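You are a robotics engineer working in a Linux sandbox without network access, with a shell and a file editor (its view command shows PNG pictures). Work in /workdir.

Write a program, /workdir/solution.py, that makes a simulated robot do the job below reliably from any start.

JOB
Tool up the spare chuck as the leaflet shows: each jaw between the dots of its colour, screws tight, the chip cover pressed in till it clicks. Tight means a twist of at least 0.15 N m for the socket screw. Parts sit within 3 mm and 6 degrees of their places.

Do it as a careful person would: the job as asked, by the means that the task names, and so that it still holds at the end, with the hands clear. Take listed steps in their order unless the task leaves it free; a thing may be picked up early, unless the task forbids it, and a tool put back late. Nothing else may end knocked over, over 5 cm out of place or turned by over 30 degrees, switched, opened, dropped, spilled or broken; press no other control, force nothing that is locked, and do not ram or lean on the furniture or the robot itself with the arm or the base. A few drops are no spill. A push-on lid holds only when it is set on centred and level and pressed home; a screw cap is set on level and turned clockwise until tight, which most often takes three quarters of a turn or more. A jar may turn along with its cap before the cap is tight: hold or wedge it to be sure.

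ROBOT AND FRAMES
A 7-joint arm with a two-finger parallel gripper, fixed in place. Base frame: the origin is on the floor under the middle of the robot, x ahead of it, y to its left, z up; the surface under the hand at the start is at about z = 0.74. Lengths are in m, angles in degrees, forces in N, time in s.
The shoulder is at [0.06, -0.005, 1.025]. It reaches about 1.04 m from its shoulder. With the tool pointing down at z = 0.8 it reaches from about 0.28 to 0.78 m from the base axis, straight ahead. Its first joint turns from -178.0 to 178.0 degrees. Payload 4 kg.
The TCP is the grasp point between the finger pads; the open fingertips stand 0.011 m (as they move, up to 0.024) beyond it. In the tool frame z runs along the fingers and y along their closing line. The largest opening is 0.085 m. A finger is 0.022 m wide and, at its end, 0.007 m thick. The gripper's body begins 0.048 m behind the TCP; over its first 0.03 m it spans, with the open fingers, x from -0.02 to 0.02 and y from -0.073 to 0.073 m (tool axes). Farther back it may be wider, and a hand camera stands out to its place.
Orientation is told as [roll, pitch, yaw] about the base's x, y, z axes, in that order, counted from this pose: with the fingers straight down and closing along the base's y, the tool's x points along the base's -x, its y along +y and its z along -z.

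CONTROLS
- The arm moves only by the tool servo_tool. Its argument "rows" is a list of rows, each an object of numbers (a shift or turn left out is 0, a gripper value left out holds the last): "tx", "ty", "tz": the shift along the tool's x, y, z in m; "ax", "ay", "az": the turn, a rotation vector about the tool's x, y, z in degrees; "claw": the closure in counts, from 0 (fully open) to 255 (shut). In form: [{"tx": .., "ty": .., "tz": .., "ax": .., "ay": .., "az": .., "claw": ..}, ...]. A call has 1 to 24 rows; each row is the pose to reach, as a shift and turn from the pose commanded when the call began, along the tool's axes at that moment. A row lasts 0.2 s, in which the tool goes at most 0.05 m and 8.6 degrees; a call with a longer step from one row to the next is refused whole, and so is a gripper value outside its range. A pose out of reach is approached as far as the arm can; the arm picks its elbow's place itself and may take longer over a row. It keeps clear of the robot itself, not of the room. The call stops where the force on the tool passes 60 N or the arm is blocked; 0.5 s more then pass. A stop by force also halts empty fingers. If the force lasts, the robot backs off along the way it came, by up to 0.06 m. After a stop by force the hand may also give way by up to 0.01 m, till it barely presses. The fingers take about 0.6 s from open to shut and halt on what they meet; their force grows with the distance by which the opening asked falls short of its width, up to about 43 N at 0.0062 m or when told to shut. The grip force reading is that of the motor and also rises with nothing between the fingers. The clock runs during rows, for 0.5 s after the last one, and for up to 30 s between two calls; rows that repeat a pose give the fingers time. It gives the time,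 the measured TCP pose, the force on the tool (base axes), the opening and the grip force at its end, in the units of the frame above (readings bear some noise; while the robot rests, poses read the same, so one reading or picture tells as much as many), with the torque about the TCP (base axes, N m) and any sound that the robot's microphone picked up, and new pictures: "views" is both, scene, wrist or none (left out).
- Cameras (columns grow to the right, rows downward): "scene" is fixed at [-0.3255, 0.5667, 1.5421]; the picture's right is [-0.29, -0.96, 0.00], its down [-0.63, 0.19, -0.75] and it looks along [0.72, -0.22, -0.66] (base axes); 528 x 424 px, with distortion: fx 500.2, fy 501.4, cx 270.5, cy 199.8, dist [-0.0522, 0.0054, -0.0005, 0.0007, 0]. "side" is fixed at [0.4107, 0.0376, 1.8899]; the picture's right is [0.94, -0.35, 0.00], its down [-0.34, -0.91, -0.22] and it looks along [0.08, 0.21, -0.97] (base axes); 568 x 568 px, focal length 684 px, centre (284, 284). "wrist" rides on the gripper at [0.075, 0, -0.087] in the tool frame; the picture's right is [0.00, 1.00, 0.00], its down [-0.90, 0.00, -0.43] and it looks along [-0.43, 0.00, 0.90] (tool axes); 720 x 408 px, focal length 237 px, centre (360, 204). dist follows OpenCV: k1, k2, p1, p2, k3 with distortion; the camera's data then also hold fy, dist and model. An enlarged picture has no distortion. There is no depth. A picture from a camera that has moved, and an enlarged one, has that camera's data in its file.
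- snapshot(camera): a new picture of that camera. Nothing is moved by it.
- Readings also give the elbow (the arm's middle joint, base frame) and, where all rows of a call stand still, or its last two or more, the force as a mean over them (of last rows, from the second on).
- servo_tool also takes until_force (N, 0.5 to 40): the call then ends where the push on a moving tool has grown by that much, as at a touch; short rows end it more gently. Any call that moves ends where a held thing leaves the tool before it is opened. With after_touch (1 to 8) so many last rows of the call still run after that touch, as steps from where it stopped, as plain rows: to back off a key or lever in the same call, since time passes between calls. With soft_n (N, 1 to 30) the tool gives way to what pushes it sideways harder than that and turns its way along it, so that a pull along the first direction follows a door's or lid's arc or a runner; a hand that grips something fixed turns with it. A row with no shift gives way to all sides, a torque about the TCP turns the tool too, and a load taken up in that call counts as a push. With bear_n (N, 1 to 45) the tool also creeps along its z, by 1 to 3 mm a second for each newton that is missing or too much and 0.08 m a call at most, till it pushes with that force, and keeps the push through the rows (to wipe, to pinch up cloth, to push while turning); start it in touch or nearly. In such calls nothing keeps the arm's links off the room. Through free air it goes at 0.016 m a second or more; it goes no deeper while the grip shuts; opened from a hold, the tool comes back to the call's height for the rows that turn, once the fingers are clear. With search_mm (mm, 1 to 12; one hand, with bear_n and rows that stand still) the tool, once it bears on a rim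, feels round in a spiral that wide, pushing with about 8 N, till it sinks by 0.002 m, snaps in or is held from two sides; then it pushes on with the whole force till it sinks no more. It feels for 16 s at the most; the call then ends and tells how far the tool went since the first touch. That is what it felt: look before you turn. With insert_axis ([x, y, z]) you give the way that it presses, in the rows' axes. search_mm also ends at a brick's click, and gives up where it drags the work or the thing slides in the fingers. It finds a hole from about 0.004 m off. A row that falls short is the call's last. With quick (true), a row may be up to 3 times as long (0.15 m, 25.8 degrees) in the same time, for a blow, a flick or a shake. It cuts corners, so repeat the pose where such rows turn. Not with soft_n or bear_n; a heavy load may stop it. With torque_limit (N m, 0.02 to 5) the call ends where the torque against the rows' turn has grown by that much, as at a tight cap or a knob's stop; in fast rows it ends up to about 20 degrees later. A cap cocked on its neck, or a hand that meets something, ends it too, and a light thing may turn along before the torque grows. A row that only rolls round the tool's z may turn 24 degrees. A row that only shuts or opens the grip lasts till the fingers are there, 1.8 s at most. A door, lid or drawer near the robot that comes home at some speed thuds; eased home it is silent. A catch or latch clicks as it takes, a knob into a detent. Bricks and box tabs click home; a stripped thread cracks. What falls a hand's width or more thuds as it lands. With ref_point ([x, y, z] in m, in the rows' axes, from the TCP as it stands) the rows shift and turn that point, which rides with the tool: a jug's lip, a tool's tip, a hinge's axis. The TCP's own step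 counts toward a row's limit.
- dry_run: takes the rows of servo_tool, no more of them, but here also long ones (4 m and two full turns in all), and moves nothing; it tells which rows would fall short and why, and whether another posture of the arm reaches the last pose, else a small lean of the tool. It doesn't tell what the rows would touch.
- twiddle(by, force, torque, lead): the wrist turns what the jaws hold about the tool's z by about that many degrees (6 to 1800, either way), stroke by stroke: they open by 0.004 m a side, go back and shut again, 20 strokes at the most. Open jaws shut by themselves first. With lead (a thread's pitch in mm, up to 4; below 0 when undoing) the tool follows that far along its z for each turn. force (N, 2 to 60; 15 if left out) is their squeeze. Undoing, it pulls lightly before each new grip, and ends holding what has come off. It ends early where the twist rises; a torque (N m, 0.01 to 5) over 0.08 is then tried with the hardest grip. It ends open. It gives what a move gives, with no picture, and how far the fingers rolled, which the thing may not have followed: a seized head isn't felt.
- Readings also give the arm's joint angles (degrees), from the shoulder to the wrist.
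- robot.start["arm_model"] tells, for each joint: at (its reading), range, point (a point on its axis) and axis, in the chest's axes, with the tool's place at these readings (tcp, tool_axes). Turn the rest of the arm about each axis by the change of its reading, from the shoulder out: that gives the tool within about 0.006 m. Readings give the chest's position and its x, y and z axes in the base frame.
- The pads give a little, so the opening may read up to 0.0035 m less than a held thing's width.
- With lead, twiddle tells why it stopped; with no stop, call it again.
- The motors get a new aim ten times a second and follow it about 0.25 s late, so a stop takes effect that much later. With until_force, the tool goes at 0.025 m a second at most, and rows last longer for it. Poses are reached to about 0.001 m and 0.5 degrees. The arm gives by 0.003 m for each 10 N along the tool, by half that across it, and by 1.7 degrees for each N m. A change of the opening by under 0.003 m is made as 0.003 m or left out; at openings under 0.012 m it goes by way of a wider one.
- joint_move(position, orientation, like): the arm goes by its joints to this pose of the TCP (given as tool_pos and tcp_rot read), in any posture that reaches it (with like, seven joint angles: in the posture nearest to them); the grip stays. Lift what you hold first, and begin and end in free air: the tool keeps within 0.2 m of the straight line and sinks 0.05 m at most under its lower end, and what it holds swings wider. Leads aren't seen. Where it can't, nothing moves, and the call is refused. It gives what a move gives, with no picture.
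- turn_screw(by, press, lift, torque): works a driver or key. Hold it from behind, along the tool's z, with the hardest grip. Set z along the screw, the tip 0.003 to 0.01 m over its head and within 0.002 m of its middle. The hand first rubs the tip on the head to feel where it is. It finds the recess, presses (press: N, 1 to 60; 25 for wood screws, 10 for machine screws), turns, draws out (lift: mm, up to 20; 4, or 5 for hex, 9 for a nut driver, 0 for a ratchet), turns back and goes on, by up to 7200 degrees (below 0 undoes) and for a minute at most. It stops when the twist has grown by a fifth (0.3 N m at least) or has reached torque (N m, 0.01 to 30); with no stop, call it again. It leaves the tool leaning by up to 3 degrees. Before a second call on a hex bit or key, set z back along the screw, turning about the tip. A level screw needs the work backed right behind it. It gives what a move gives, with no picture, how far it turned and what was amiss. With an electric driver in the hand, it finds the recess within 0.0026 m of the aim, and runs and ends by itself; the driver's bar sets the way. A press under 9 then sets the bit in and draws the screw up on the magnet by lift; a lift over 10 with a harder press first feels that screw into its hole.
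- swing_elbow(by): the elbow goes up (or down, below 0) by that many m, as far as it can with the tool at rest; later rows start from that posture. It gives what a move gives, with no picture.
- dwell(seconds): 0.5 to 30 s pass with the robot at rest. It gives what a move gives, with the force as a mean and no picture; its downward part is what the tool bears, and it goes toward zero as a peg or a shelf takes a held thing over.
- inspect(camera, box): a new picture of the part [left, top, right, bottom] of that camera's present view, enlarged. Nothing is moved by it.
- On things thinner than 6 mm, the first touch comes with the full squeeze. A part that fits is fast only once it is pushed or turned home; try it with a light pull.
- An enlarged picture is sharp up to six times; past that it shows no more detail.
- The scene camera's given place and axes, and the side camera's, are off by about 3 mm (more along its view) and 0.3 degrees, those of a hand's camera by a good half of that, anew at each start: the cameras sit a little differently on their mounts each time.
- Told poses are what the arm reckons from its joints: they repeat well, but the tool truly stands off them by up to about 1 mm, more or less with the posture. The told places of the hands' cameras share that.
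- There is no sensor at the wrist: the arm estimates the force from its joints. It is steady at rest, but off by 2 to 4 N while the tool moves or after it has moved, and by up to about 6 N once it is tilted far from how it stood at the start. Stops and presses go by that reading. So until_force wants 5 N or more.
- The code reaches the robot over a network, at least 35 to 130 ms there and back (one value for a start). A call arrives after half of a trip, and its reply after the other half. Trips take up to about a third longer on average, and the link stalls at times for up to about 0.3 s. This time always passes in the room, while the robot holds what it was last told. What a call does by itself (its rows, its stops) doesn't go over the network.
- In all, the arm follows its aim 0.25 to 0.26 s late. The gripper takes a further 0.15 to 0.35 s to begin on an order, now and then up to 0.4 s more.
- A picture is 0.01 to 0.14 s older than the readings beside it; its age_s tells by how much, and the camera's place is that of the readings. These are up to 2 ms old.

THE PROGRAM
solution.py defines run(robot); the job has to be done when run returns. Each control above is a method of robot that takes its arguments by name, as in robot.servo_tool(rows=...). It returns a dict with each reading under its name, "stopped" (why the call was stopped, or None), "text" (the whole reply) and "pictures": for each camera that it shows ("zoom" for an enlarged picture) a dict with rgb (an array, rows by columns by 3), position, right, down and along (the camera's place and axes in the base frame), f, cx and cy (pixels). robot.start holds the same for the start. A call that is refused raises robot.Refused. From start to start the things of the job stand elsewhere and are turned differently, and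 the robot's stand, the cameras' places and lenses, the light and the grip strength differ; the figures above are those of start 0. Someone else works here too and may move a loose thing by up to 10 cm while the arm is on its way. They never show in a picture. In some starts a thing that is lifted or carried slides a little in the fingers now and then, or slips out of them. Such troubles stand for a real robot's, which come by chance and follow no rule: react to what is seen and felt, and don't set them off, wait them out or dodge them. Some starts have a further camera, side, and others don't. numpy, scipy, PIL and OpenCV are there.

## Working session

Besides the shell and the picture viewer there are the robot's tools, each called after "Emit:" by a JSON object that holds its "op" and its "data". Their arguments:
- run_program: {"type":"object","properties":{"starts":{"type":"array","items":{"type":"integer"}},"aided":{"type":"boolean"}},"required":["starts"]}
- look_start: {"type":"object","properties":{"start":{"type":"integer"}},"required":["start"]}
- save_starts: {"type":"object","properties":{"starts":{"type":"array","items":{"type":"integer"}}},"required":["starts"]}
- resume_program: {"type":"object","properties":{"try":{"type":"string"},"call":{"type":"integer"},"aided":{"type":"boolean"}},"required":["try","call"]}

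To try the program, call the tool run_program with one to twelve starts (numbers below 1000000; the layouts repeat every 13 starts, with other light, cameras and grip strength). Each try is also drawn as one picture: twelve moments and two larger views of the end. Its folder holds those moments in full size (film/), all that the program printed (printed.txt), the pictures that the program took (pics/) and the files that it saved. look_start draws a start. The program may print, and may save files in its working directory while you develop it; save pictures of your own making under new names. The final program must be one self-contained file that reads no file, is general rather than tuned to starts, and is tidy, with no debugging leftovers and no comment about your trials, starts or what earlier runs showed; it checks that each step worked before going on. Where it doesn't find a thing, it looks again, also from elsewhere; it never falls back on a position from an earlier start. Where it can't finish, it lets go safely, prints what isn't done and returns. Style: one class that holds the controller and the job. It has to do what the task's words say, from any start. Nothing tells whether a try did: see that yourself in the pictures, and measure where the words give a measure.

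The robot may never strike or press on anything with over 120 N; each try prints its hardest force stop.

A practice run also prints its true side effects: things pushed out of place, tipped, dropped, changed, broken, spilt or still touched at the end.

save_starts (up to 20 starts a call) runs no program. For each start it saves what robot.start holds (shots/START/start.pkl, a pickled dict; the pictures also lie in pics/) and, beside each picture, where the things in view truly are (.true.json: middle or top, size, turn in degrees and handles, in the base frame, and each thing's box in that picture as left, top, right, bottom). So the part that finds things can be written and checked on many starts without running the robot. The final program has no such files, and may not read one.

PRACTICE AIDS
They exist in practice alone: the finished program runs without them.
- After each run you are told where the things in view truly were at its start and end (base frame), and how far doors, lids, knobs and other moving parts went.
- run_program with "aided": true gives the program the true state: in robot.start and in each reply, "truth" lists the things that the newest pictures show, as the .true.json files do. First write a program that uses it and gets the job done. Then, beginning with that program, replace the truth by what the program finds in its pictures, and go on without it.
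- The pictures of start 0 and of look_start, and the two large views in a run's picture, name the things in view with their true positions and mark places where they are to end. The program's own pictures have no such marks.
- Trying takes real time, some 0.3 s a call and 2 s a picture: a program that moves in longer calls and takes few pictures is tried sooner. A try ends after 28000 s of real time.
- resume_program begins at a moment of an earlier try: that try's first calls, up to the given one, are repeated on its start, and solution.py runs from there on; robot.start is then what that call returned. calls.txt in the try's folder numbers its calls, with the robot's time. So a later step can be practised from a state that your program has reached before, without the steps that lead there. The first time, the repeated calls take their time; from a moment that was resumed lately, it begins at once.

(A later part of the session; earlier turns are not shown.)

```bash
cd /workdir && cat src/d_motion.py src/e_plan.py
```

```text
    # ------------------------------------------------------------ the arm

    def read(self, reply):
        self.reply = reply
        self.tool = pose(reply["tool_pos"], *reply["tcp_rot"]) @ TOOL_DOWN
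        return reply

    def joints(self, tools):
        """Joint angles with the elbow on top, for one tool pose or many, and whether the arm is at ease there."""
        upper, fore, hand = self.links
        tools = np.reshape(tools, (-1, 4, 4))
        wrist = tools[:, :3, 3] - hand * tools[:, :3, 2] - self.shoulder
        span = norm(wrist, axis=1)
        bend = np.arccos(((span ** 2 - upper ** 2 - fore ** 2) / (2 * upper * fore)).clip(-1, 1))
        lift = np.arccos(wrist[:, 2] / span) - np.arctan2(fore * np.sin(bend), upper + fore * np.cos(bend))
        base = np.arctan2(wrist[:, 1], wrist[:, 0])
        forearm = Rotation.from_euler("ZY", np.c_[base, lift + bend]).as_matrix()
        rest = forearm.transpose(0, 2, 1) @ tools[:, :3, :3]
        angles = np.degrees(np.c_[base, lift, 0 * base, bend, -np.arctan2(rest[:, 1, 2], rest[:, 0, 2]),
                                  np.arccos(rest[:, 2, 2].clip(-1, 1)), np.arctan2(rest[:, 2, 1], rest[:, 2, 0])])
        low, high = (-102, -100, -1, 20, -100, 18, -160), (102, 110, 1, 138, 100, 110, 160)
        return angles, ((angles > low) & (angles < high)).all(1)

    def posture(self, angles):
        """The tool pose at these joint angles, with the elbow on top."""
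        base, lift, _, bend, roll, nod, turn = angles
        frame = pose(self.shoulder, pitch=lift, yaw=base)
        upper, fore, hand = (length * UP for length in self.links)
        frame = frame @ pose(upper, pitch=bend) @ pose(fore, pitch=nod, yaw=-roll)
        return frame @ pose(hand, yaw=180 - turn)

    def within_reach(self, tool, inward=0.0):
        """The pose, drawn toward the robot by this much, or by as much as the arm needs to reach it."""
        wrist = tool[:3, 3] - self.links[2] * tool[:3, 2] - self.shoulder
        longest = np.sqrt(max(0.04, (0.98 * sum(self.links[:2])) ** 2 - wrist[2] ** 2))
        return shifted(tool, -along(heading(wrist)) * max(inward, norm(wrist[:2]) - longest))

    def send(self, poses, claws=None, start=None, **options):
        """One servo call through these poses. start is the pose last commanded, where that is known."""
        start = self.tool if start is None else start
        steps = [np.r_[step[:3, 3].round(4), turn_of(step).round(1)] for step in inv(start) @ np.array(poses)]
        rows = [dict(zip(("tx", "ty", "tz", "ax", "ay", "az"), step.tolist())) for step in steps]
        for index, counts in (claws or {}).items():
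            rows[index]["claw"] = counts
        reply = self.read(self.robot.servo_tool(rows=rows, **options))
        self.commanded = self.tool if reply["stopped"] else start @ twisted(steps[-1][:3], steps[-1][3:])
        return reply

    def follow(self, corners, step=0.045, opening=None, **options):
        """Moves along straight lines through these poses and comes to rest. False if it was stopped."""
        path, start = [self.tool], self.tool
        for corner in corners:
            first = path[-1]
            move = inv(first) @ corner
            count = int(max(norm(move[:3, 3]) / step, norm(turn_of(move)) / 8.3)) + 1
            path += [first @ twisted(move[:3, 3] * k / count, turn_of(move) * k / count) for k in range(1, count + 1)]
        path, claws = path[1:] + path[-1:], None if opening is None else {0: claw(opening)}
        for index in range(0, len(path), 21):
            if self.send(path[index:index + 21], claws, start, **options)["stopped"]:
                return False
            start = self.commanded
        return True

    def set_fingers(self, opening):
        return self.read(self.robot.servo_tool(rows=[{"claw": claw(opening)}]))["opening"]

    def bear(self, force, rows=3, **options):
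        """Pushes straight down with this force."""
        down = (-self.tool[2, :3]).tolist()
        return self.read(self.robot.servo_tool(rows=[{}] * rows, bear_n=force, insert_axis=down, **options))

    def ease(self):
        """Takes the push off whatever the tool bears on."""
        for _ in range(3):
            push = self.reply["wrist_force"][2]
            if push < 6:
                return
            self.follow([shifted(self.tool, UP * min(0.008, (push - 2) * 0.4 * MM))])

    # ------------------------------------------------------------ keeping clear

    @staticmethod
    def room(tool, boxes, things):
        """The gap between the hand's boxes and some placed shapes, up to 0.03 m."""
        centres, halves = boxes.mean(1), np.ptp(boxes, axis=1) / 2
        corners = apply(tool, box_corners(boxes))
        gap = 0.03
        for form, at in things:
            into_hand = inv(tool) @ at
            near = norm((np.abs(apply(into_hand, form.middle) - centres) - halves).clip(0), axis=1) < form.radius + gap
            if near.any():
                points = apply(into_hand, form.points)[:, None]
                gap = min(gap, (np.abs(points - centres[near]) - halves[near]).max(2).min(),
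                          distance(form, apply(inv(at), corners[near].reshape(-1, 3))).min())
        return gap

    def burden(self, opening=None):
        """The boxes of the hand and of what it holds."""
        boxes = hand_boxes(self.reply["opening"] if opening is None else opening)
        if self.held is None:
            return boxes
        corners = apply(self.held.hold, self.held.form.every)
        return np.vstack([boxes, [(corners.min(0), corners.max(0))]])

    def route(self, goal, boxes):
        """Poses that lead to the goal: up, across on a way that is free of the known things, and down."""
        things = self.obstacles()
        corners = box_corners(boxes).reshape(-1, 3)
        best = (-1, None)
        for level, inward in sorted(product((0.06, 0.09, 0.115, 0.14, 0.18, 0.29), (0, 0.08, 0.16)), key=sum):
            ends = [self.within_reach(shifted(end, UP * max(0, self.bench + level - apply(end, corners)[:, 2].min())),
                                      inward) for end in (self.tool, goal)]
            first, last = self.joints(ends)[0]
            first[6] += 360 * round((self.reply["joint angles"][6] - first[6]) / 360)
            fine = [self.posture(first + (last - first) * share) for share in np.linspace(0, 1, 9)]
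            steps = [inv(a) @ b for a, b in zip(fine, fine[1:])]
            count = int(8 * max(max(norm(step[:3, 3]) / 0.042, norm(turn_of(step)) / 7.9) for step in steps)) + 1
            path = []
            for share in np.linspace(0, 1, count + 1):
                tool = self.posture(first + (last - first) * share)
                tool[2, 3] = (1 - share) * ends[0][2, 3] + share * ends[1][2, 3]
                tool[2, 3] += max(0, self.bench + level - apply(tool, corners)[:, 2].min())
                path.append(self.within_reach(tool))
            gap = min(self.room(tool, boxes, things) for tool in path)
            for end, top in ((self.tool, path[0]), (goal, path[-1])):
                legs = [shifted(end, (top - end)[:3, 3] * share) for share in (0.15, 0.3, 0.5, 0.75)]
                if min(self.room(tool, boxes, things) for tool in legs) < min(0.004, self.room(end, boxes, things) - MM):
                    gap = min(gap, 0)
            best = max(best, (gap, path), key=lambda option: option[0])
            if gap > 0.018:
                break
        if best[0] < 0.003:
            raise RuntimeError("there is no free way for the hand")
        moves = [tool for tool, before in zip(best[1], [self.tool] + best[1]) if np.abs(tool - before).max() > MM]
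        return moves + [goal]

    def mend_posture(self):
        """Keeps the arm as the planning assumes it: the elbow on top, and the upper arm not rolled over."""
        azimuth = heading(self.tool[:3, 3] - self.links[2] * self.tool[:3, 2] - self.shoulder)
        if abs((self.reply["elbow"] - self.shoulder) @ along(azimuth + 90)) > 0.07:
            self.read(self.robot.swing_elbow(by=0.3))
        if abs(self.reply["joint angles"][2]) > 90:
            high = np.r_[self.shoulder[:2], self.bench + 0.32] + 0.42 * along(azimuth)
            self.follow([self.within_reach(shifted(self.tool, UP * max(0, high[2] - self.tool[2, 3])))])
            like = self.joints(pose(high, yaw=azimuth - 90) @ TOOL_DOWN)[0][0]
            self.read(self.robot.joint_move(position=high.tolist(), orientation=[0, 0, float(azimuth - 90)],
                                            like=like.tolist()))

    def go(self, goal, opening=None):
        """Travels to a pose in free air."""
        self.mend_posture()
        widest = None if opening is None else max(opening, self.reply["opening"])
        arrived = self.follow(self.route(goal, self.burden(widest)), 0.025 if self.held else 0.045, opening)
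        self.check_hold()
        if not arrived or norm((self.tool - goal)[:3, 3]) > 0.015 or norm(turn_of(inv(goal) @ self.tool)) > 5:
            raise RuntimeError("the arm did not arrive: " + str(self.reply["stopped"]))

    def align(self, goal, point):
        """Brings a point that rides with the tool exactly to its place, taking up the joints' play from one side."""
        lead = 0.002 * along(heading(goal[:3, 3] - self.shoulder) + 90) + 0.005 * UP
        self.follow([shifted(goal, lead)])
        for share in (0.5, 0):
            self.follow([shifted(self.tool, apply(goal, point) + share * lead - apply(self.tool, point))])

    # ------------------------------------------------------------ looking

    def picture(self, box):
        reply = self.robot.inspect(camera="wrist", box=[int(side) for side in box])
        return self.develop(reply["pictures"]["zoom"], self.tool, self.reply["opening"])

    def look(self, point, radius):
        """An enlarged picture of what lies within a radius of a point."""
        local = apply(inv(self.tool @ self.mount), point)
        half = np.clip(CAMERA_FOCAL * radius / local[2], 34, 204) * CAMERA_SIZE / CAMERA_SIZE[1]
        centre = np.clip(local[:2] / local[2] * CAMERA_FOCAL + CAMERA_SIZE / 2, half, CAMERA_SIZE - half)
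        return self.picture(np.r_[centre - half, centre + half])

    def view_from(self, point, height, yaw, offset=0.03):
        """Moves to where the camera sees a point from above, with the hand turned as near to this yaw as it can."""
        boxes, things = hand_boxes(FULL_OPENING), self.obstacles()
        for turn, rise in product(sorted(range(-180, 180, 20), key=abs), (0, 0.06, 0.14)):
            tool = pose(point + (height + rise) * UP, yaw=yaw + turn) @ TOOL_DOWN @ pose((-offset, 0, 0))
            tool = self.within_reach(tool)
            if self.joints(tool)[1][0] and self.room(tool, boxes, things) > 0.02:
                return self.go(tool, FULL_OPENING)
        raise RuntimeError("there is no place to look from")

    def yaw(self):
        """The hand's present turn about the vertical."""
        return heading(self.tool[:3, 1]) - 90

    def circle_chuck(self, radius=0.115):
        """Pictures of the chuck from all round."""
        centre, views = self.chuck[:3, 3], []
        for index, turn in enumerate(range(-150, 151, 60)):
            self.view_from(centre, 0.1 + 0.03 * (index % 2), heading(centre - self.shoulder) + 180 + turn, 0.055)
            views.append(self.look(centre - 0.01 * UP, radius))
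        return views

    def circle_point(self, point):
        """Pictures of the bench round a point, from three sides."""
        point, views = np.r_[point[:2], self.bench + 0.02], []
        for turn in (-110, 0, 110):
            self.view_from(point, 0.15, heading(point - self.shoulder) + 180 + turn, 0.04)
            views.append(self.look(point, 0.11))
        return views

    def sweep(self, azimuths, radius=0.58):
        """Pictures of the bench from a high arc round the robot."""
        views = []
        for azimuth in (azimuth for azimuth in azimuths if abs(azimuth) < 97):
            place = np.r_[self.shoulder[:2], self.bench + 0.31] + radius * along(azimuth)
            self.go(self.within_reach(pose(place, yaw=azimuth - 90) @ TOOL_DOWN), FULL_OPENING)
            views.append(self.picture((130, 0, 630, 283)))
        return views

    def review(self, views):
        """Brings the list of loose parts up to date with some pictures; returns the parts that they show."""
        found = []
        for part in sorted((part for view in views for part in self.detect(view)), key=lambda part: -part.score):
            if not any(clash(part, other) for other in found):
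                found.append(part)
        blockers = self.obstacles(loose=False)

        def gone(part):
            shows = [view for view in views if self.in_sight(view, apply(part.at, part.form.every), blockers).all()]
            return any(clash(part, other) for other in found) or any(
                view.colours["wood"][self.silhouette(view, [(part.form, part.at)])].mean() > 0.85 for view in shows)
        self.loose = found + [part for part in self.loose if not gone(part)]
        return found

    def survey(self):
        """Finds the chuck, the other fixed things and the parts, and calibrates the camera on the chuck."""
        scene = self.robot.start["pictures"]["scene"]
        watched = scene["position"] + scene["along"] * (BENCH - scene["position"][2]) / scene["along"][2]
        azimuths = heading(watched - self.shoulder) + np.arange(-48, 49, 16)
        azimuths = azimuths[::-1] if heading(self.tool[:3, 3]) > azimuths.mean() else azimuths
        views = self.sweep(azimuths)
        found = self.spot_chuck(views)
        if not found:
            views = self.sweep(range(-96, 97, 16), 0.55)
            found = self.spot_chuck(views)
        if not found:
            raise RuntimeError("the chuck was not found")
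        self.chuck, self.stations = found
        self.fixtures = self.find_fixtures(views)
        self.bare_views = self.circle_chuck()
        for _ in range(2):
            self.chuck, share = self.fit(self.bare_views, CHUCK, self.chuck, (2, 2, 0.5, 0, 0, 1), self.chuck,
                                         calibrate=True)
        if share < 0.25:
            raise RuntimeError("the chuck could not be measured")
        self.bench = self.chuck[2, 3] - 0.07
        self.fixtures, self.spots = self.find_fixtures(views), self.find_spots(views)
        self.review(views)

    # ------------------------------------------------------------ choosing a grasp

    @staticmethod
    def closing_lines(at, axis):
        """The directions in which the fingers may close on an axis of a part; nearly level ones are made level."""
        if axis is not None:
            lines = [at[:3, axis]]
        elif lean(at) < 15:
            lines = [at[:3, :3] @ along(angle) for angle in range(0, 180, 15)]
        else:
            level = along(heading(at[:3, 2]) + 90)
            lines = [Rotation.from_rotvec(roll * at[:3, 2], degrees=True).apply(level) for roll in (0, 25, -25)]
        return [along(heading(line)) if abs(line[2]) < 0.17 else line for line in lines if abs(line[2]) < 0.7]

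    def grasps(self, part):
        """Ways to take a part as it lies: (cost, tool pose, width, the spot pinched in the part's frame)."""
        floor = apply(part.at, part.form.every)[:, 2].min() + 1.4 * MM
        for rank, (axis, width, first, last, reaches) in enumerate(KINDS[part.kind].grips):
            face = np.array(list(product(*(np.unique(np.linspace(*ends, 7)) for ends in zip(first, last))))) * MM
            points, width = apply(part.at, face), width * MM
            slides = [0] if axis is None and lean(part.at) < 15 else np.arange(-3, 4) * 3.5 * MM
            for line, side, tilt in product(self.closing_lines(part.at, axis), (1, -1), TILTS):
                frame = pose(points.mean(0), roll=np.degrees(np.arcsin(side * line[2])), yaw=heading(side * line) - 90)
                frame = frame @ pose(pitch=180 + tilt)
                across, _, deep = apply(inv(frame), points).T
                height = frame[2, 3] - floor - PAD * abs(frame[2, 0]) - (width / 2 + 0.007) * abs(line[2])
                for (order, reach), slide in product(enumerate(reaches), slides):
                    depth = min(deep.min() + reach * MM, (height + slide * frame[2, 0] - order * MM) / -frame[2, 2])
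                    bite = np.minimum(depth - deep, PAD - np.abs(across - slide)) / MM
                    if bite.max() > 3.6:
                        cost = (10 * rank + 7 * order + 0.4 * abs(tilt) + 2 * abs(slide) / MM + 50 * abs(line[2])
                                + 10 * max(0, 6 - bite.max()))
                        tool = shifted(frame, frame[:3, :3] @ (slide, 0, depth - fingertip(width)))
                        yield cost, tool, width, face[bite > 0].mean(0)

    @staticmethod
    def rough_grasps(part):
        """Ways to get hold of a part anyhow, wherever the pads meet steep sides; in the same form."""
        points = apply(part.at, part.form.points)
        heights = np.arange(points[:, 2].min() + 1.4 * MM, points[:, 2].max() - 0.004, 0.0025)[:12]
        for yaw, tilt, slide, height in product(range(0, 360, 15), TILTS[:9], (0, 4, -4, 8, -8), heights):
            frame = pose((*points.mean(0)[:2], height + PAD * np.sin(np.radians(abs(tilt)))), yaw=yaw)
            frame = frame @ pose((slide * MM, 0, 0), pitch=180 + tilt)
            across, span, deep = apply(inv(frame), points).T
            bite = np.minimum(-deep, PAD - np.abs(across))
            if bite.max() > 0.004 and (width := np.ptp(span[bite > 0])) - np.ptp(span[bite > 0.002]) < MM:
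                tool = frame @ pose((0, span[bite > 0].min() + width / 2, -fingertip(width)))
                cost = (2 * width + 4 * (height - heights[0])) / MM + 0.4 * abs(tilt) + 2 * abs(slide)
                if 0.006 < width < 0.07:
                    yield cost, tool, width, part.form.points[bite > 0].mean(0)

    def grasp_room(self, part, tool, width):
        """The cost of a grasp's tightness, and the opening to come in with; an endless cost if it is blocked."""
        others, tip = self.obstacles(but=part), fingertip(width)
        if apply(tool, box_corners(hand_boxes(width)))[..., 2].min() < self.bench + MM:
            return np.inf, None
        for extra, spare in ((0, 0.012), (12, 0.006)):
            boxes = hand_boxes(width + spare, tip)
            gap = self.room(tool, boxes, others)
            if gap < MM or self.room(tool, boxes, [(part.form, part.at)]) < MM:
                continue
            ways = [tool @ pose((0, 0, -back)) for back in (0.015, 0.04, 0.08)]
            ways += [shifted(tool, UP * rise) for rise in (0.015, 0.035)]
            gap = min(gap, *(self.room(way, boxes, others) for way in ways))
            if gap > MM:
                return extra + 4 * max(0, 6 - gap / MM), width + spare
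        return np.inf, None

    def on_chuck(self, at):
        return norm((at - self.chuck)[:2, 3]) < 0.085

    def is_seat(self, place):
        """Whether a place is one into which a part slides: on the chuck, or a hole of the holder."""
        return self.on_chuck(place) or self.holder_hole(place[:3, 3], MM) is not None

    def release_room(self, part, place, hold, width):
        """The cost of letting a part go at a place, and how far above it that must be; endless if it cannot be."""
        boxes, others = hand_boxes(width + 0.005, fingertip(width)), self.obstacles(but=part)
        for drop in range(0, 1 + (KINDS[part.kind].drop if self.is_seat(place) else 6), 3):
            tool = shifted(place @ inv(hold), drop * MM * UP)
            gap = apply(tool, box_corners(boxes))[..., 2].min() - self.bench
            for rise in (0, 0.015, 0.04):
                gap = min(gap, self.room(shifted(tool, UP * rise), boxes, others)) if gap > 0.8 * MM else gap
            if gap > 0.8 * MM:
                return 3 * max(0, 4 - gap / MM) + 4 * drop, drop * MM
        return np.inf, 0

    def plan(self, part, places, limit, suits=lambda index: True):
        """The best grasp, under a limit of cost, that takes a part to one of these poses that suits, or None."""
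        grasps = list(self.rough_grasps(part) if part.rough else self.grasps(part)) if places else []
        if not grasps:
            return None
        costs, tools, widths, spots = map(np.array, zip(*grasps))
        angles, fine = self.joints(tools)
        lifted, backed = tools.copy(), tools @ pose((0, 0, -0.08))
        lifted[:, 2, 3] += 0.035
        fine &= self.joints(lifted)[1] & self.joints(backed)[1]
        costs = costs + 0.04 * np.abs(angles[:, 6] - self.reply["joint angles"][6])
        for before in self.failed:
            likeness = np.abs((tools[:, :3, :3] * before[:3, :3]).sum(1)).min(1)
            costs += 30 * (likeness > 0.99) * (norm((tools - before)[:, :3, 3], axis=1) < 0.02)
        same = [pose(part.form.middle, *turn) @ pose(-part.form.middle) for turn in KINDS[part.kind].same]
        seats = np.array([place @ turn for place in places for turn in same])
        holds = inv(part.at) @ tools
        picks, drops = np.nonzero(fine[:, None] & (holds[:, :3, 2] @ seats[:, 2, :3].T < -0.45)
                                  & (np.abs(holds[:, :3, 1] @ seats[:, 2, :3].T) < 0.3))
        goals = seats[drops] @ holds[picks]
        if not len(goals):
            return None
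        raised = goals.copy()
        raised[:, 2, 3] += 0.04
        there, fine = self.joints(goals)
        tilts = np.degrees(np.arccos(-goals[:, 2, 2].clip(-1, 1)))
        camera_low = (goals[:, 2, 0] < -0.3) & np.array([self.is_seat(seat) for seat in seats])[drops]
        totals = (costs[picks] + (0.8 + camera_low) * tilts + 1.5 * (tilts - 44).clip(0)
                  + 0.04 * np.abs(there[:, 6] - angles[picks, 6]) + 0.3 * (45 - there[:, 3]).clip(0))
        totals[~(fine & self.joints(raised)[1])] = np.inf
        best, taking, leaving, suiting = Record(cost=limit), {}, {}, {}
        for index in np.argsort(totals):
            if totals[index] >= best.cost or len(taking) + len(leaving) > (500 if best.cost < limit else 2500):
                break
            pick, seat, which = picks[index], seats[drops[index]], drops[index] // len(same)
            if pick not in taking:
                taking[pick] = self.grasp_room(part, tools[pick], widths[pick])
            cost = totals[index] + taking[pick][0]
            if cost < best.cost and suiting.get(which, True):
                key = (goals[index].round(4) + 0.0).tobytes()
                if key not in leaving:
                    leaving[key] = self.release_room(part, seat, inv(holds[pick]), widths[pick])[0]
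                if cost + leaving[key] < best.cost and which not in suiting:
                    suiting[which] = suits(which)
                if cost + leaving[key] < best.cost and suiting[which]:
                    best = Record(cost=cost + leaving[key], part=part, tool=tools[pick], width=widths[pick],
                                  spot=spots[pick], opening=taking[pick][1], place=seat)
        return best if best.cost < limit else None

    def free_spots(self, part):
        """A few spots on the bench, well clear of everything else and not far from the part."""
        others = self.obstacles(but=part)

        def merit(spot):
            gap = min(distance(form, apply(inv(at), [spot + 0.01 * UP]))[0] for form, at in others)
            return min(gap, 0.09) - 0.1 * norm(spot - middle(part)) if gap > 0.045 else -1
        spots = []
        for spot in sorted(self.spots, key=merit, reverse=True):
            if merit(spot) > -1 and all(norm(spot - other) > 0.09 for other in spots):
                spots.append(spot)
        return spots[:3]

    def layings(self, part, tips):
        """Poses in which to let a part go, leaning by these angles, each with the pose in which it then rests."""
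        traits = KINDS[part.kind]
        rests = traits.rests[:1] if part.form is SCREW else traits.rests  # a screw does not stand safely
        pairs = [[pose(spot, yaw=yaw) @ resting(part.form, roll, pitch + extra) for extra in (tip, 0)]
                 for (roll, pitch), tip, spot in product(rests, tips, self.free_spots(part))
                 for yaw in range(0, 1 if traits.same is ANY_YAW and pitch == tip == 0 else 360, 45)]
        if part.form is SCREW:
            pairs += [[pose(hole)] * 2 for hole in self.holder_holes()
                      if all(norm((other.at[:3, 3] - hole)[:2]) > 0.03 for other in self.loose)]
        return pairs

    def detour(self, part, seat, limit, tips):
        """A grasp that takes a part to a place from which it gets to its seat more easily, or None."""
        pairs = self.layings(part, tips)
        places = [place for place, _ in pairs]
        upright = [place for place, rest in pairs if rest[2, 2] > 0.99 > part.at[2, 2]]

        def leads_on(index, goals):
            at, part.at = part.at, pairs[index][1]
            plan = self.plan(part, goals, limit - 20)
            part.at = at
            return plan is not None
        for goals in filter(None, ([seat], upright)):
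            if plan := self.plan(part, places, limit + 60, lambda index: leads_on(index, goals)):
                return plan
        return None

    def rescue(self, part):
        """A rough grasp that takes a part, leaning as it does, to an open spot on the bench; or None."""
        part.rough = True
        lying = shifted(part.at, -np.r_[middle(part)[:2], apply(part.at, part.form.every)[:, 2].min()])
        return self.plan(part, [pose(spot, yaw=yaw) @ lying for spot in self.free_spots(part)
                                for yaw in range(0, 360, 45)], np.inf)

    def best_plan(self, parts, seat, near=None):
        """The best way to get one of these parts to a seat, straight or by a detour; None if there is none."""
        for limit, tips in ((EASY, ()), (EASY, (0,)), (np.inf, ()), (np.inf, (0,)), (np.inf, (0, 35, -35))):
            plans = [self.detour(part, seat, limit, tips) if tips else self.plan(part, [seat], limit) for part in parts]
            plans = [plan for plan in plans if plan]
            if plans:
                return min(plans, key=lambda plan: plan.cost - 40 * plan.part.score
                           + (0 if near is None else 500 * norm(middle(plan.part) - near)))
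        return None
```

```bash
cd /workdir && cat src/f_hands.py src/g_job.py
```

```text
    # ------------------------------------------------------------ picking up

    def choose(self, step):
        """The grasp for the handiest loose part for a step; looks first for one that has gone missing."""
        if step.kind in self.missing or not self.stock(step.kind):
            self.search(step.kind, self.missing.pop(step.kind, None))
        parts = sorted(self.stock(step.kind), key=lambda part: -part.score)[:4]
        handy = [part for part in parts if sum(norm(tool[:3, 3] - middle(part)) < 0.04 for tool in self.failed) % 3 < 2]
        if not any(part.rough for part in parts) and (plan := self.best_plan(handy, step.at)):
            return plan
        for part in sorted(parts, key=lambda part: not part.rough):
            if plan := self.rescue(part):
                return plan
            self.miss(part, middle(part))
        step.failures += 2
        raise RuntimeError("it cannot be taken as it lies" if parts else "it was not found")

    def fetch(self, step):
        """Looks closely at a part, grips it and lifts it. Returns the pose to which it is to be brought."""
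        plan = self.choose(step)
        for _ in range(4):
            part, point = plan.part, middle(plan.part)
            self.go(plan.tool @ pose((0, 0, -0.08)), plan.opening)
            if part.rough:
                return self.grip(plan)
            seen = [other for other in self.review([self.look(point, 0.055)]) if other.kind == step.kind]
            if all(norm(middle(other) - point) > 0.02 for other in seen):
                self.failed.append(plan.tool)
                self.miss(part, point)
                seen = []
            plan = self.best_plan(seen, step.at, point)
            if plan is None:
                plan = self.choose(step)
                continue
            move = inv(self.tool) @ plan.tool
            if norm(middle(plan.part) - point) < 0.02 and norm(move[:2, 3]) < 0.02 and norm(turn_of(move)) < 25:
                return self.grip(plan)
        raise RuntimeError("it could not be seen well enough to take it")

    def grip(self, plan):
        """Comes down on a part, with a last look on the way, shuts the fingers on it and lifts it."""
        part, above = plan.part, plan.tool @ pose((0, 0, -0.065))
        hold = inv(plan.tool) @ part.at
        self.follow([above], opening=plan.opening)
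        self.follow([plan.tool @ pose((0, 0, -0.03))], 0.005, until_force=12)
        at = part.at
        if not part.rough:
            view, blockers = self.look(middle(part), part.form.radius + 0.012), self.obstacles(but=part)
            at, share = self.fit([view], part.form, at, (1, 1, 0, 0, 0, 2), blockers=blockers)
            if share < 0.15 or self.colour_share([view], part, at, blockers) < 0.3:
                self.back_out(plan, above, "it is no longer where it was")
        self.follow([at @ inv(hold)], 0.005, until_force=12)
        if self.tool[2, 3] - (at @ inv(hold))[2, 3] > 0.003:
            self.back_out(plan, above, "the fingers do not get round it")
        self.ease()
        width = self.set_fingers(0)
        if not (0.005 if part.rough else plan.width - 0.0045) < width < plan.width + 0.0025:
            self.back_out(plan, above, "the fingers did not get hold of it")
        part.hold = shifted(hold, (inv(self.tool) @ at - hold)[:3, 3] * (1, 0, 1))
        part.at, part.width, part.spot = at, width if part.rough else plan.width, plan.spot
        self.held = part
        self.loose = [other for other in self.loose if other is not part]
        self.follow([shifted(self.tool, 0.035 * UP)], 0.012)
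        self.check_hold()
        return plan.place

    def back_out(self, plan, above, reason):
        """Gives a pick up."""
        self.set_fingers(plan.opening)
        self.follow([above])
        self.failed.append(plan.tool)
        self.miss(plan.part, middle(plan.part))
        raise RuntimeError(reason)

    def check_hold(self):
        """Raises if the held part has left the fingers, and notes where to look for it."""
        if self.held is not None and self.reply["opening"] < (0.003 if self.held.rough else self.held.width - 0.0055):
            self.miss(self.held, self.tool[:3, 3])
            self.held = None
            raise RuntimeError("it slipped out of the fingers")

    # ------------------------------------------------------------ putting in

    def measure_hold(self):
        """Sees how the held part really sits in the fingers: as it was taken, or slid down in them."""
        part, blockers = self.held, self.obstacles(loose=False)
        at = self.tool @ part.hold
        view = self.look(apply(at, part.form.middle), 0.7 * part.form.radius + 0.016)
        x, _, z = -(UP + at[:3, :3] @ part.at[2, :3]) @ self.tool[:3, :3]  # the mean of down then and now
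        axes, fits = self.tool @ pose(apply(part.hold, part.spot), pitch=heading((z, x))), []
        for slide, doubt in ((0, 0), (0.0025, 0.04), (0.005, 0.06)):
            shift = slide * axes[:3, 2]
            slid, share = self.fit([view], part.form, shifted(at, shift), (0.45, 0.3, 0.9, 0.5, 1.5, 0.5),
                                   shifted(axes, shift), blockers)
            fits.append((slid, share - doubt))
        at, share = max(fits, key=lambda fit: fit[1])
        if share > 0.2:
            part.hold = inv(self.tool) @ at

    def measure_seat(self, place):
        """A seat in the chuck or the holder as the camera sees it from here, which takes the arm's errors out."""
        part = self.held
        form, at, slack = CHUCK, self.chuck, (0.7, 0.7, 0.2, 0, 0, 0.2)
        if not self.on_chuck(place):
            form, at, slack = HOLDER, next(at for form, at in self.fixtures if form is HOLDER), (2, 2, 0, 0, 0, 1)
        view = self.look(place[:3, 3] + 0.01 * UP, 0.06)
        blockers = [(other.form, other.at) for other in self.fitted()] + [(part.form, self.tool @ part.hold)]
        seen, share = self.fit([view], form, at, slack, pose(place[:3, 3]), blockers)
        return seen @ inv(at) @ place if share > 0.2 else place

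    def aim(self, place):
        """The tool pose at which the held part is let go at a place; a round part keeps its turn."""
        part = self.held
        if KINDS[part.kind].same is ANY_YAW:
            place = place @ pose(yaw=turn_of(inv(place) @ self.tool @ part.hold)[2])
        return shifted(place @ inv(part.hold), UP * self.release_room(part, place, part.hold, part.width)[1])

    def is_down(self, place, drop):
        """Whether the held part has come down to where it may be let go."""
        part = self.held
        self.check_hold()
        if (self.tool @ part.hold - place)[2, 3] > drop + 0.003:
            self.measure_hold()
        slack = 0.004 if part.form is COVER else 0.003
        return (self.tool @ part.hold - place)[2, 3] < max(drop + slack, KINDS[part.kind].drop * MM)

    def lower(self, place, drop):
        """Lowers the held part till it is down or catches; true if it is down."""
        self.ease()
        self.follow([shifted(self.tool, ((place - self.tool @ self.held.hold)[2, 3] + drop) * UP)], 0.004, until_force=8)
        return self.is_down(place, drop)

    def insert(self, place):
        """Brings the held part over its seat and slides it in, feeling for the hole if it catches."""
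        part = self.held
        stroke = KINDS[part.kind].stroke * MM
        self.go(shifted(place @ inv(part.hold), (stroke + 0.018) * UP))
        self.measure_hold()
        place = self.measure_seat(place)
        goal = self.aim(place)
        drop = (goal @ part.hold - place)[2, 3]
        above, tip = shifted(goal, (stroke - drop + 0.003) * UP), part.hold[:3, 3].copy()
        self.align(above, tip)
        if self.lower(place, drop) or self.lower(place, drop):
            return
        if lean(self.tool) < 20:
            for _ in range(2):
                self.ease()
                self.bear(10, search_mm=4)
                if self.is_down(place, drop):
                    return
        else:  # the arm's own search goes by a force reading that is poor with the hand tilted
            for turn in (0, 180, 90, 270):
                self.follow([shifted(self.tool, (above - self.tool)[2, 3] * UP)])
                self.align(shifted(above, 1.5 * MM * along(heading(above[:3, 0]) + turn)), tip)
                if self.lower(place, drop):
                    return
        raise RuntimeError("it does not go in")

    def set_down(self, place):
        """Puts the held part on the bench or into the holder, to take it anew."""
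        if self.held.form is SCREW and self.holder_hole(place[:3, 3], 2 * MM) is not None:
            self.insert(place)
        else:
            self.go(shifted(place @ inv(self.held.hold), 0.025 * UP))
            if not self.held.rough:
                self.measure_hold()
            goal = self.aim(place)
            self.follow([shifted(goal, 0.008 * UP)], 0.01, until_force=12)
            self.follow([shifted(self.tool, (goal - self.tool)[2, 3] * UP)], 0.003, until_force=6)
            self.check_hold()
        part = self.let_go()
        part.at = place
        self.loose.append(part)
        if part.rough or min(abs(resting(part.form, *rest)[2, 2] - place[2, 2]) for rest in KINDS[part.kind].rests) > 0.1:
            self.miss(part, middle(part))

    def press_home(self):
        """Presses the held cover down until it clicks."""
        for force in (30, 36, 42):
            heard = self.bear(force, 15)["text"]
            if "snap" in heard or "click" in heard:
                return
        raise RuntimeError("it did not click")

    def let_go(self):
        """Opens the fingers a little and lifts them off the part, which is returned."""
        part, self.held = self.held, None
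        self.ease()
        self.set_fingers(part.width + 0.005)
        self.follow([shifted(self.tool, 0.04 * UP)], 0.015)
        return part

    def fit_part(self, step):
        """Takes a part of the step's kind, puts it into its seat and sees that it sits."""
        for _ in range(4):
            place = self.fetch(step)
            if self.on_chuck(place):
                break
            self.set_down(place)
        else:
            raise RuntimeError("it could not be brought into a handy position")
        self.insert(place)
        if step.form is COVER:
            self.press_home()
        self.let_go()
        if not self.sits(step):
            self.miss(step, middle(step))
            raise RuntimeError("it does not sit in its place")
        step.placed = True

    # ------------------------------------------------------------ tightening

    def work_head(self, grip, *moves):
        """One call round a screw's head. A move is an angle to turn to, or "open" or "shut" for the fingers."""
        angles, claws = [], {}
        for move in moves:
            if move in ("open", "shut"):
                claws[len(angles)] = claw(HEAD_ROOM if move == "open" else 0)
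                angles.append(grip.angle)
            else:
                angles += list(np.linspace(grip.angle, move, int(abs(move - grip.angle) / 20) + 2)[1:])
                grip.angle = move
        poses = [grip.axis @ pose(grip.height * MM * UP, yaw=angle) @ grip.hand for angle in angles]
        if self.send(poses, claws, self.commanded, quick=True)["stopped"] and self.reply["opening"] > 0.005:
            raise RuntimeError("turning was stopped: " + self.reply["stopped"])
        return self.reply["ft_torque"][2]

    def twist(self, grip, height):
        """The most twist that a screw's head meets in a stroke; a mean over several, as the reading is rough."""
        self.work_head(grip, "open")
        grip.height, twists = height, []
        for _ in range(6):
            idle = self.work_head(grip, "open", SWING)
            stroke = [self.work_head(grip, "shut", 45 - SWING)]
            stroke += [self.work_head(grip, rest - SWING) for rest in (30, 15, 0)]
            if self.reply["opening"] < 0.005:  # the fingers have slid off the head
                return 0.0
            twists.append(np.array(stroke) - idle)
        return np.mean(twists, 0).max()

    def tighten(self, screw):
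        """Runs a screw down with the fingers, in short strokes beside the jaw's step, until it is tight."""
        grip = Record(axis=screw.station @ pose((0.066, 0, 0.028 + fingertip(0.013))), height=2.2, angle=0)
        grip.hand = min((pose((0.0045, 0, 0), yaw=yaw) @ TOOL_DOWN for yaw in (0, 180)),
                        key=lambda hand: abs(self.joints(grip.axis @ hand)[0][0, 6]))
        tool = shifted(grip.axis @ grip.hand, grip.height * MM * UP)
        self.go(shifted(tool, 0.03 * UP), HEAD_ROOM + 0.002)
        self.align(shifted(tool, 0.016 * UP), inv(grip.hand)[:3, 3])
        self.follow([shifted(self.tool, UP * (tool - self.tool)[2, 3])], 0.004, until_force=12)
        if (self.tool - tool)[2, 3] > 0.002:
            raise RuntimeError("the fingers do not get round the screw's head")
        self.commanded = tool
        for _ in range(13):
            self.work_head(grip, *["open", SWING, "shut", -SWING] * 3)
        screw.doubtful = not any(self.twist(grip, height) >= TIGHT + margin for height, margin in TWIST_TRIES)
        self.work_head(grip, "open", 0)
        self.follow([shifted(self.tool, 0.035 * UP)], 0.015)
        if not self.sits(screw, [THREAD]):
            raise RuntimeError("the screw's head does not lie on the jaw")

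    # ------------------------------------------------------------ checking and searching

    def fitted(self):
        return [step for step in self.steps if step.placed]

    def stock(self, kind):
        return [part for part in self.loose if part.kind == kind]

    def miss(self, part, point):
        """Notes that a part has to be looked for round a point."""
        self.loose = [other for other in self.loose if other is not part]
        self.missing[part.kind] = point.copy()

    def shows(self, step, views, depths=None):
        """Whether these pictures show a step's part in its seat; a screw may be just entered or run down."""
        blockers = [(CHUCK, self.chuck)] + [(other.form, other.at) for other in self.fitted() if other is not step]
        for depth in depths or ([0, THREAD] if step.form is SCREW else [0]):
            seat = shifted(step.at, -depth * UP)
            at, share = self.fit(views, step.form, seat, (1.2, 1.2, 0, 0, 0, 1.5), blockers=blockers)
            if (share > 0.2 and norm(apply(at - seat, step.form.middle)) < 0.002
                    and self.colour_share(views, step, at, blockers) > 0.8):
                return True
        return False

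    def sits(self, step, depths=None):
        """Looks from above, if need be from several sides, whether a step's part is in its seat."""
        yaw = self.yaw()
        for turn in (0, 70, -70):
            self.view_from(middle(step), 0.1, yaw + turn, 0.01)
            if self.shows(step, [self.look(middle(step), 0.7 * step.form.radius + 0.018)], depths):
                return True
        return False

    def audit(self):
        """Checks that all that was fitted still sits, and whether the part in hand has fallen into its seat."""
        views = self.circle_chuck()
        for step in self.steps:
            covered = step.form is KEY and any(jaw.form is JAW and jaw.station is step.station for jaw in self.fitted())
            if step.placed and not covered and not self.shows(step, views) and not self.sits(step):
                step.placed = step.done = False
                self.miss(step, middle(step))
        step = next((step for step in self.steps if not step.done), None)
        if step and not step.placed and step.form is not COVER and self.shows(step, views) and self.sits(step):
            step.placed = True
            self.missing.pop(step.kind, None)

    def lacking(self, kind):
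        """How many parts of a kind are still needed beyond those whose place is known."""
        return sum(step.kind == kind and not step.placed for step in self.steps) - len(self.stock(kind))

    def comb(self, enough):
        """Sweeps the bench again, on one arc after another, until enough is found."""
        centre = heading(self.chuck[:3, 3] - self.shoulder)
        for radius in (0.5, 0.62, 0.43):
            if not enough():
                self.review(self.sweep(centre + np.arange(-64, 65, 16) + 80 * (0.58 - radius), radius))

    def search(self, kind, point):
        """Looks for a part of this kind: round the point where it was last, on the chuck and all over the bench."""
        target = max(0, self.lacking(kind) - 1)
        looks = [self.circle_chuck]
        if point is not None:
            looks.insert(int(norm((point - self.chuck[:3, 3])[:2]) < 0.15), lambda: self.circle_point(point))
        for take in looks:
            views = take()
            if take == self.circle_chuck:
                self.loose += self.strays(kind, views)
            self.review(views)
            if self.lacking(kind) <= target:
                return
        self.comb(lambda: self.lacking(kind) <= target)

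    # ------------------------------------------------------------ the job

    def list_steps(self):
        """The parts to fit, in the leaflet's order; of three alike, the one with the farthest seat comes first."""
        stations = {colour: self.chuck @ pose(yaw=angle) for colour, angle in self.stations.items()}
        groups = [[("chip cover", "chip cover", self.chuck)]]
        groups += [[(f"{word} ({colour})", f"{colour} jaw" if word == "jaw" else word, station)
                    for colour, station in stations.items()] for word in ("jaw key", "jaw", "screw", "stop post")]
        for group in groups:
            steps = [Record(name=name, kind=kind, form=KINDS[kind].form, station=station, placed=False, done=False,
                            doubtful=False, at=station @ KINDS[kind].seat, failures=0) for name, kind, station in group]
            self.steps += sorted(steps, key=lambda step: -norm(step.at[:3, 3] - self.shoulder))

    def do(self, step):
        if not step.placed:
            self.fit_part(step)
        if step.form is SCREW:
            self.tighten(step)
        step.done = True

    def get_clear(self):
        """Frees the hand: lowers a held part onto what is under it, lets go and rises."""
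        if self.held is not None:
            self.follow([shifted(self.tool, UP * (self.bench - self.tool[2, 3]))], 0.005, until_force=8)
            self.miss(self.held, self.tool[:3, 3])
            self.let_go()
        elif self.reply["grip_force"] > 10:
            self.set_fingers(self.reply["opening"] + 0.007)
        self.follow([self.within_reach(shifted(self.tool, 0.03 * UP))], 0.015)

    def recover(self):
        """After a mishap: puts a held part back, gets the hand clear and checks the chuck if it was near."""
        near = self.steps and norm((self.tool - self.chuck)[:2, 3]) < 0.15
        if self.held is not None:
            try:
                self.follow([self.within_reach(shifted(self.tool, 0.03 * UP))], 0.012)
                self.check_hold()
                self.set_down(self.held.at)
            except RuntimeError as trouble:
                print(f"putting it back: {trouble}")
        self.get_clear()
        if near:
            self.audit()

    def work(self):
        """Does the steps in order, each again if it goes wrong, and checks the whole at the end."""
        start, check = (Record(name=name, failures=0) for name in ("finding the chuck", "the last check"))
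        step, troubled, checked = start, False, False
        while step.failures < 9 and not checked:
            try:
                if troubled:
                    self.recover()
                    troubled = False
                step = next((step for step in self.steps if not step.done), check if self.steps else start)
                if step is start:
                    self.survey()
                    self.list_steps()
                    self.comb(lambda: max(map(self.lacking, KINDS)) <= 0)
                elif step is check:
                    self.audit()
                    checked = all(step.done for step in self.steps)
                    check.failures += 3
                else:
                    self.do(step)
            except (RuntimeError, self.robot.Refused) as trouble:
                print(f"{step.name}: {trouble}")
                step.failures, troubled = step.failures + 1, True
        self.get_clear()
        undone = [step.name for step in self.steps if not step.done] if self.steps else [start.name]
        undone += [f"{step.name} is in, but was not felt to be tight" for step in self.steps if step.doubtful]
        print("Not done: " + ", ".join(undone) if undone else "The chuck is tooled up.")


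def run(robot):
    ChuckSetter(robot).work()
```

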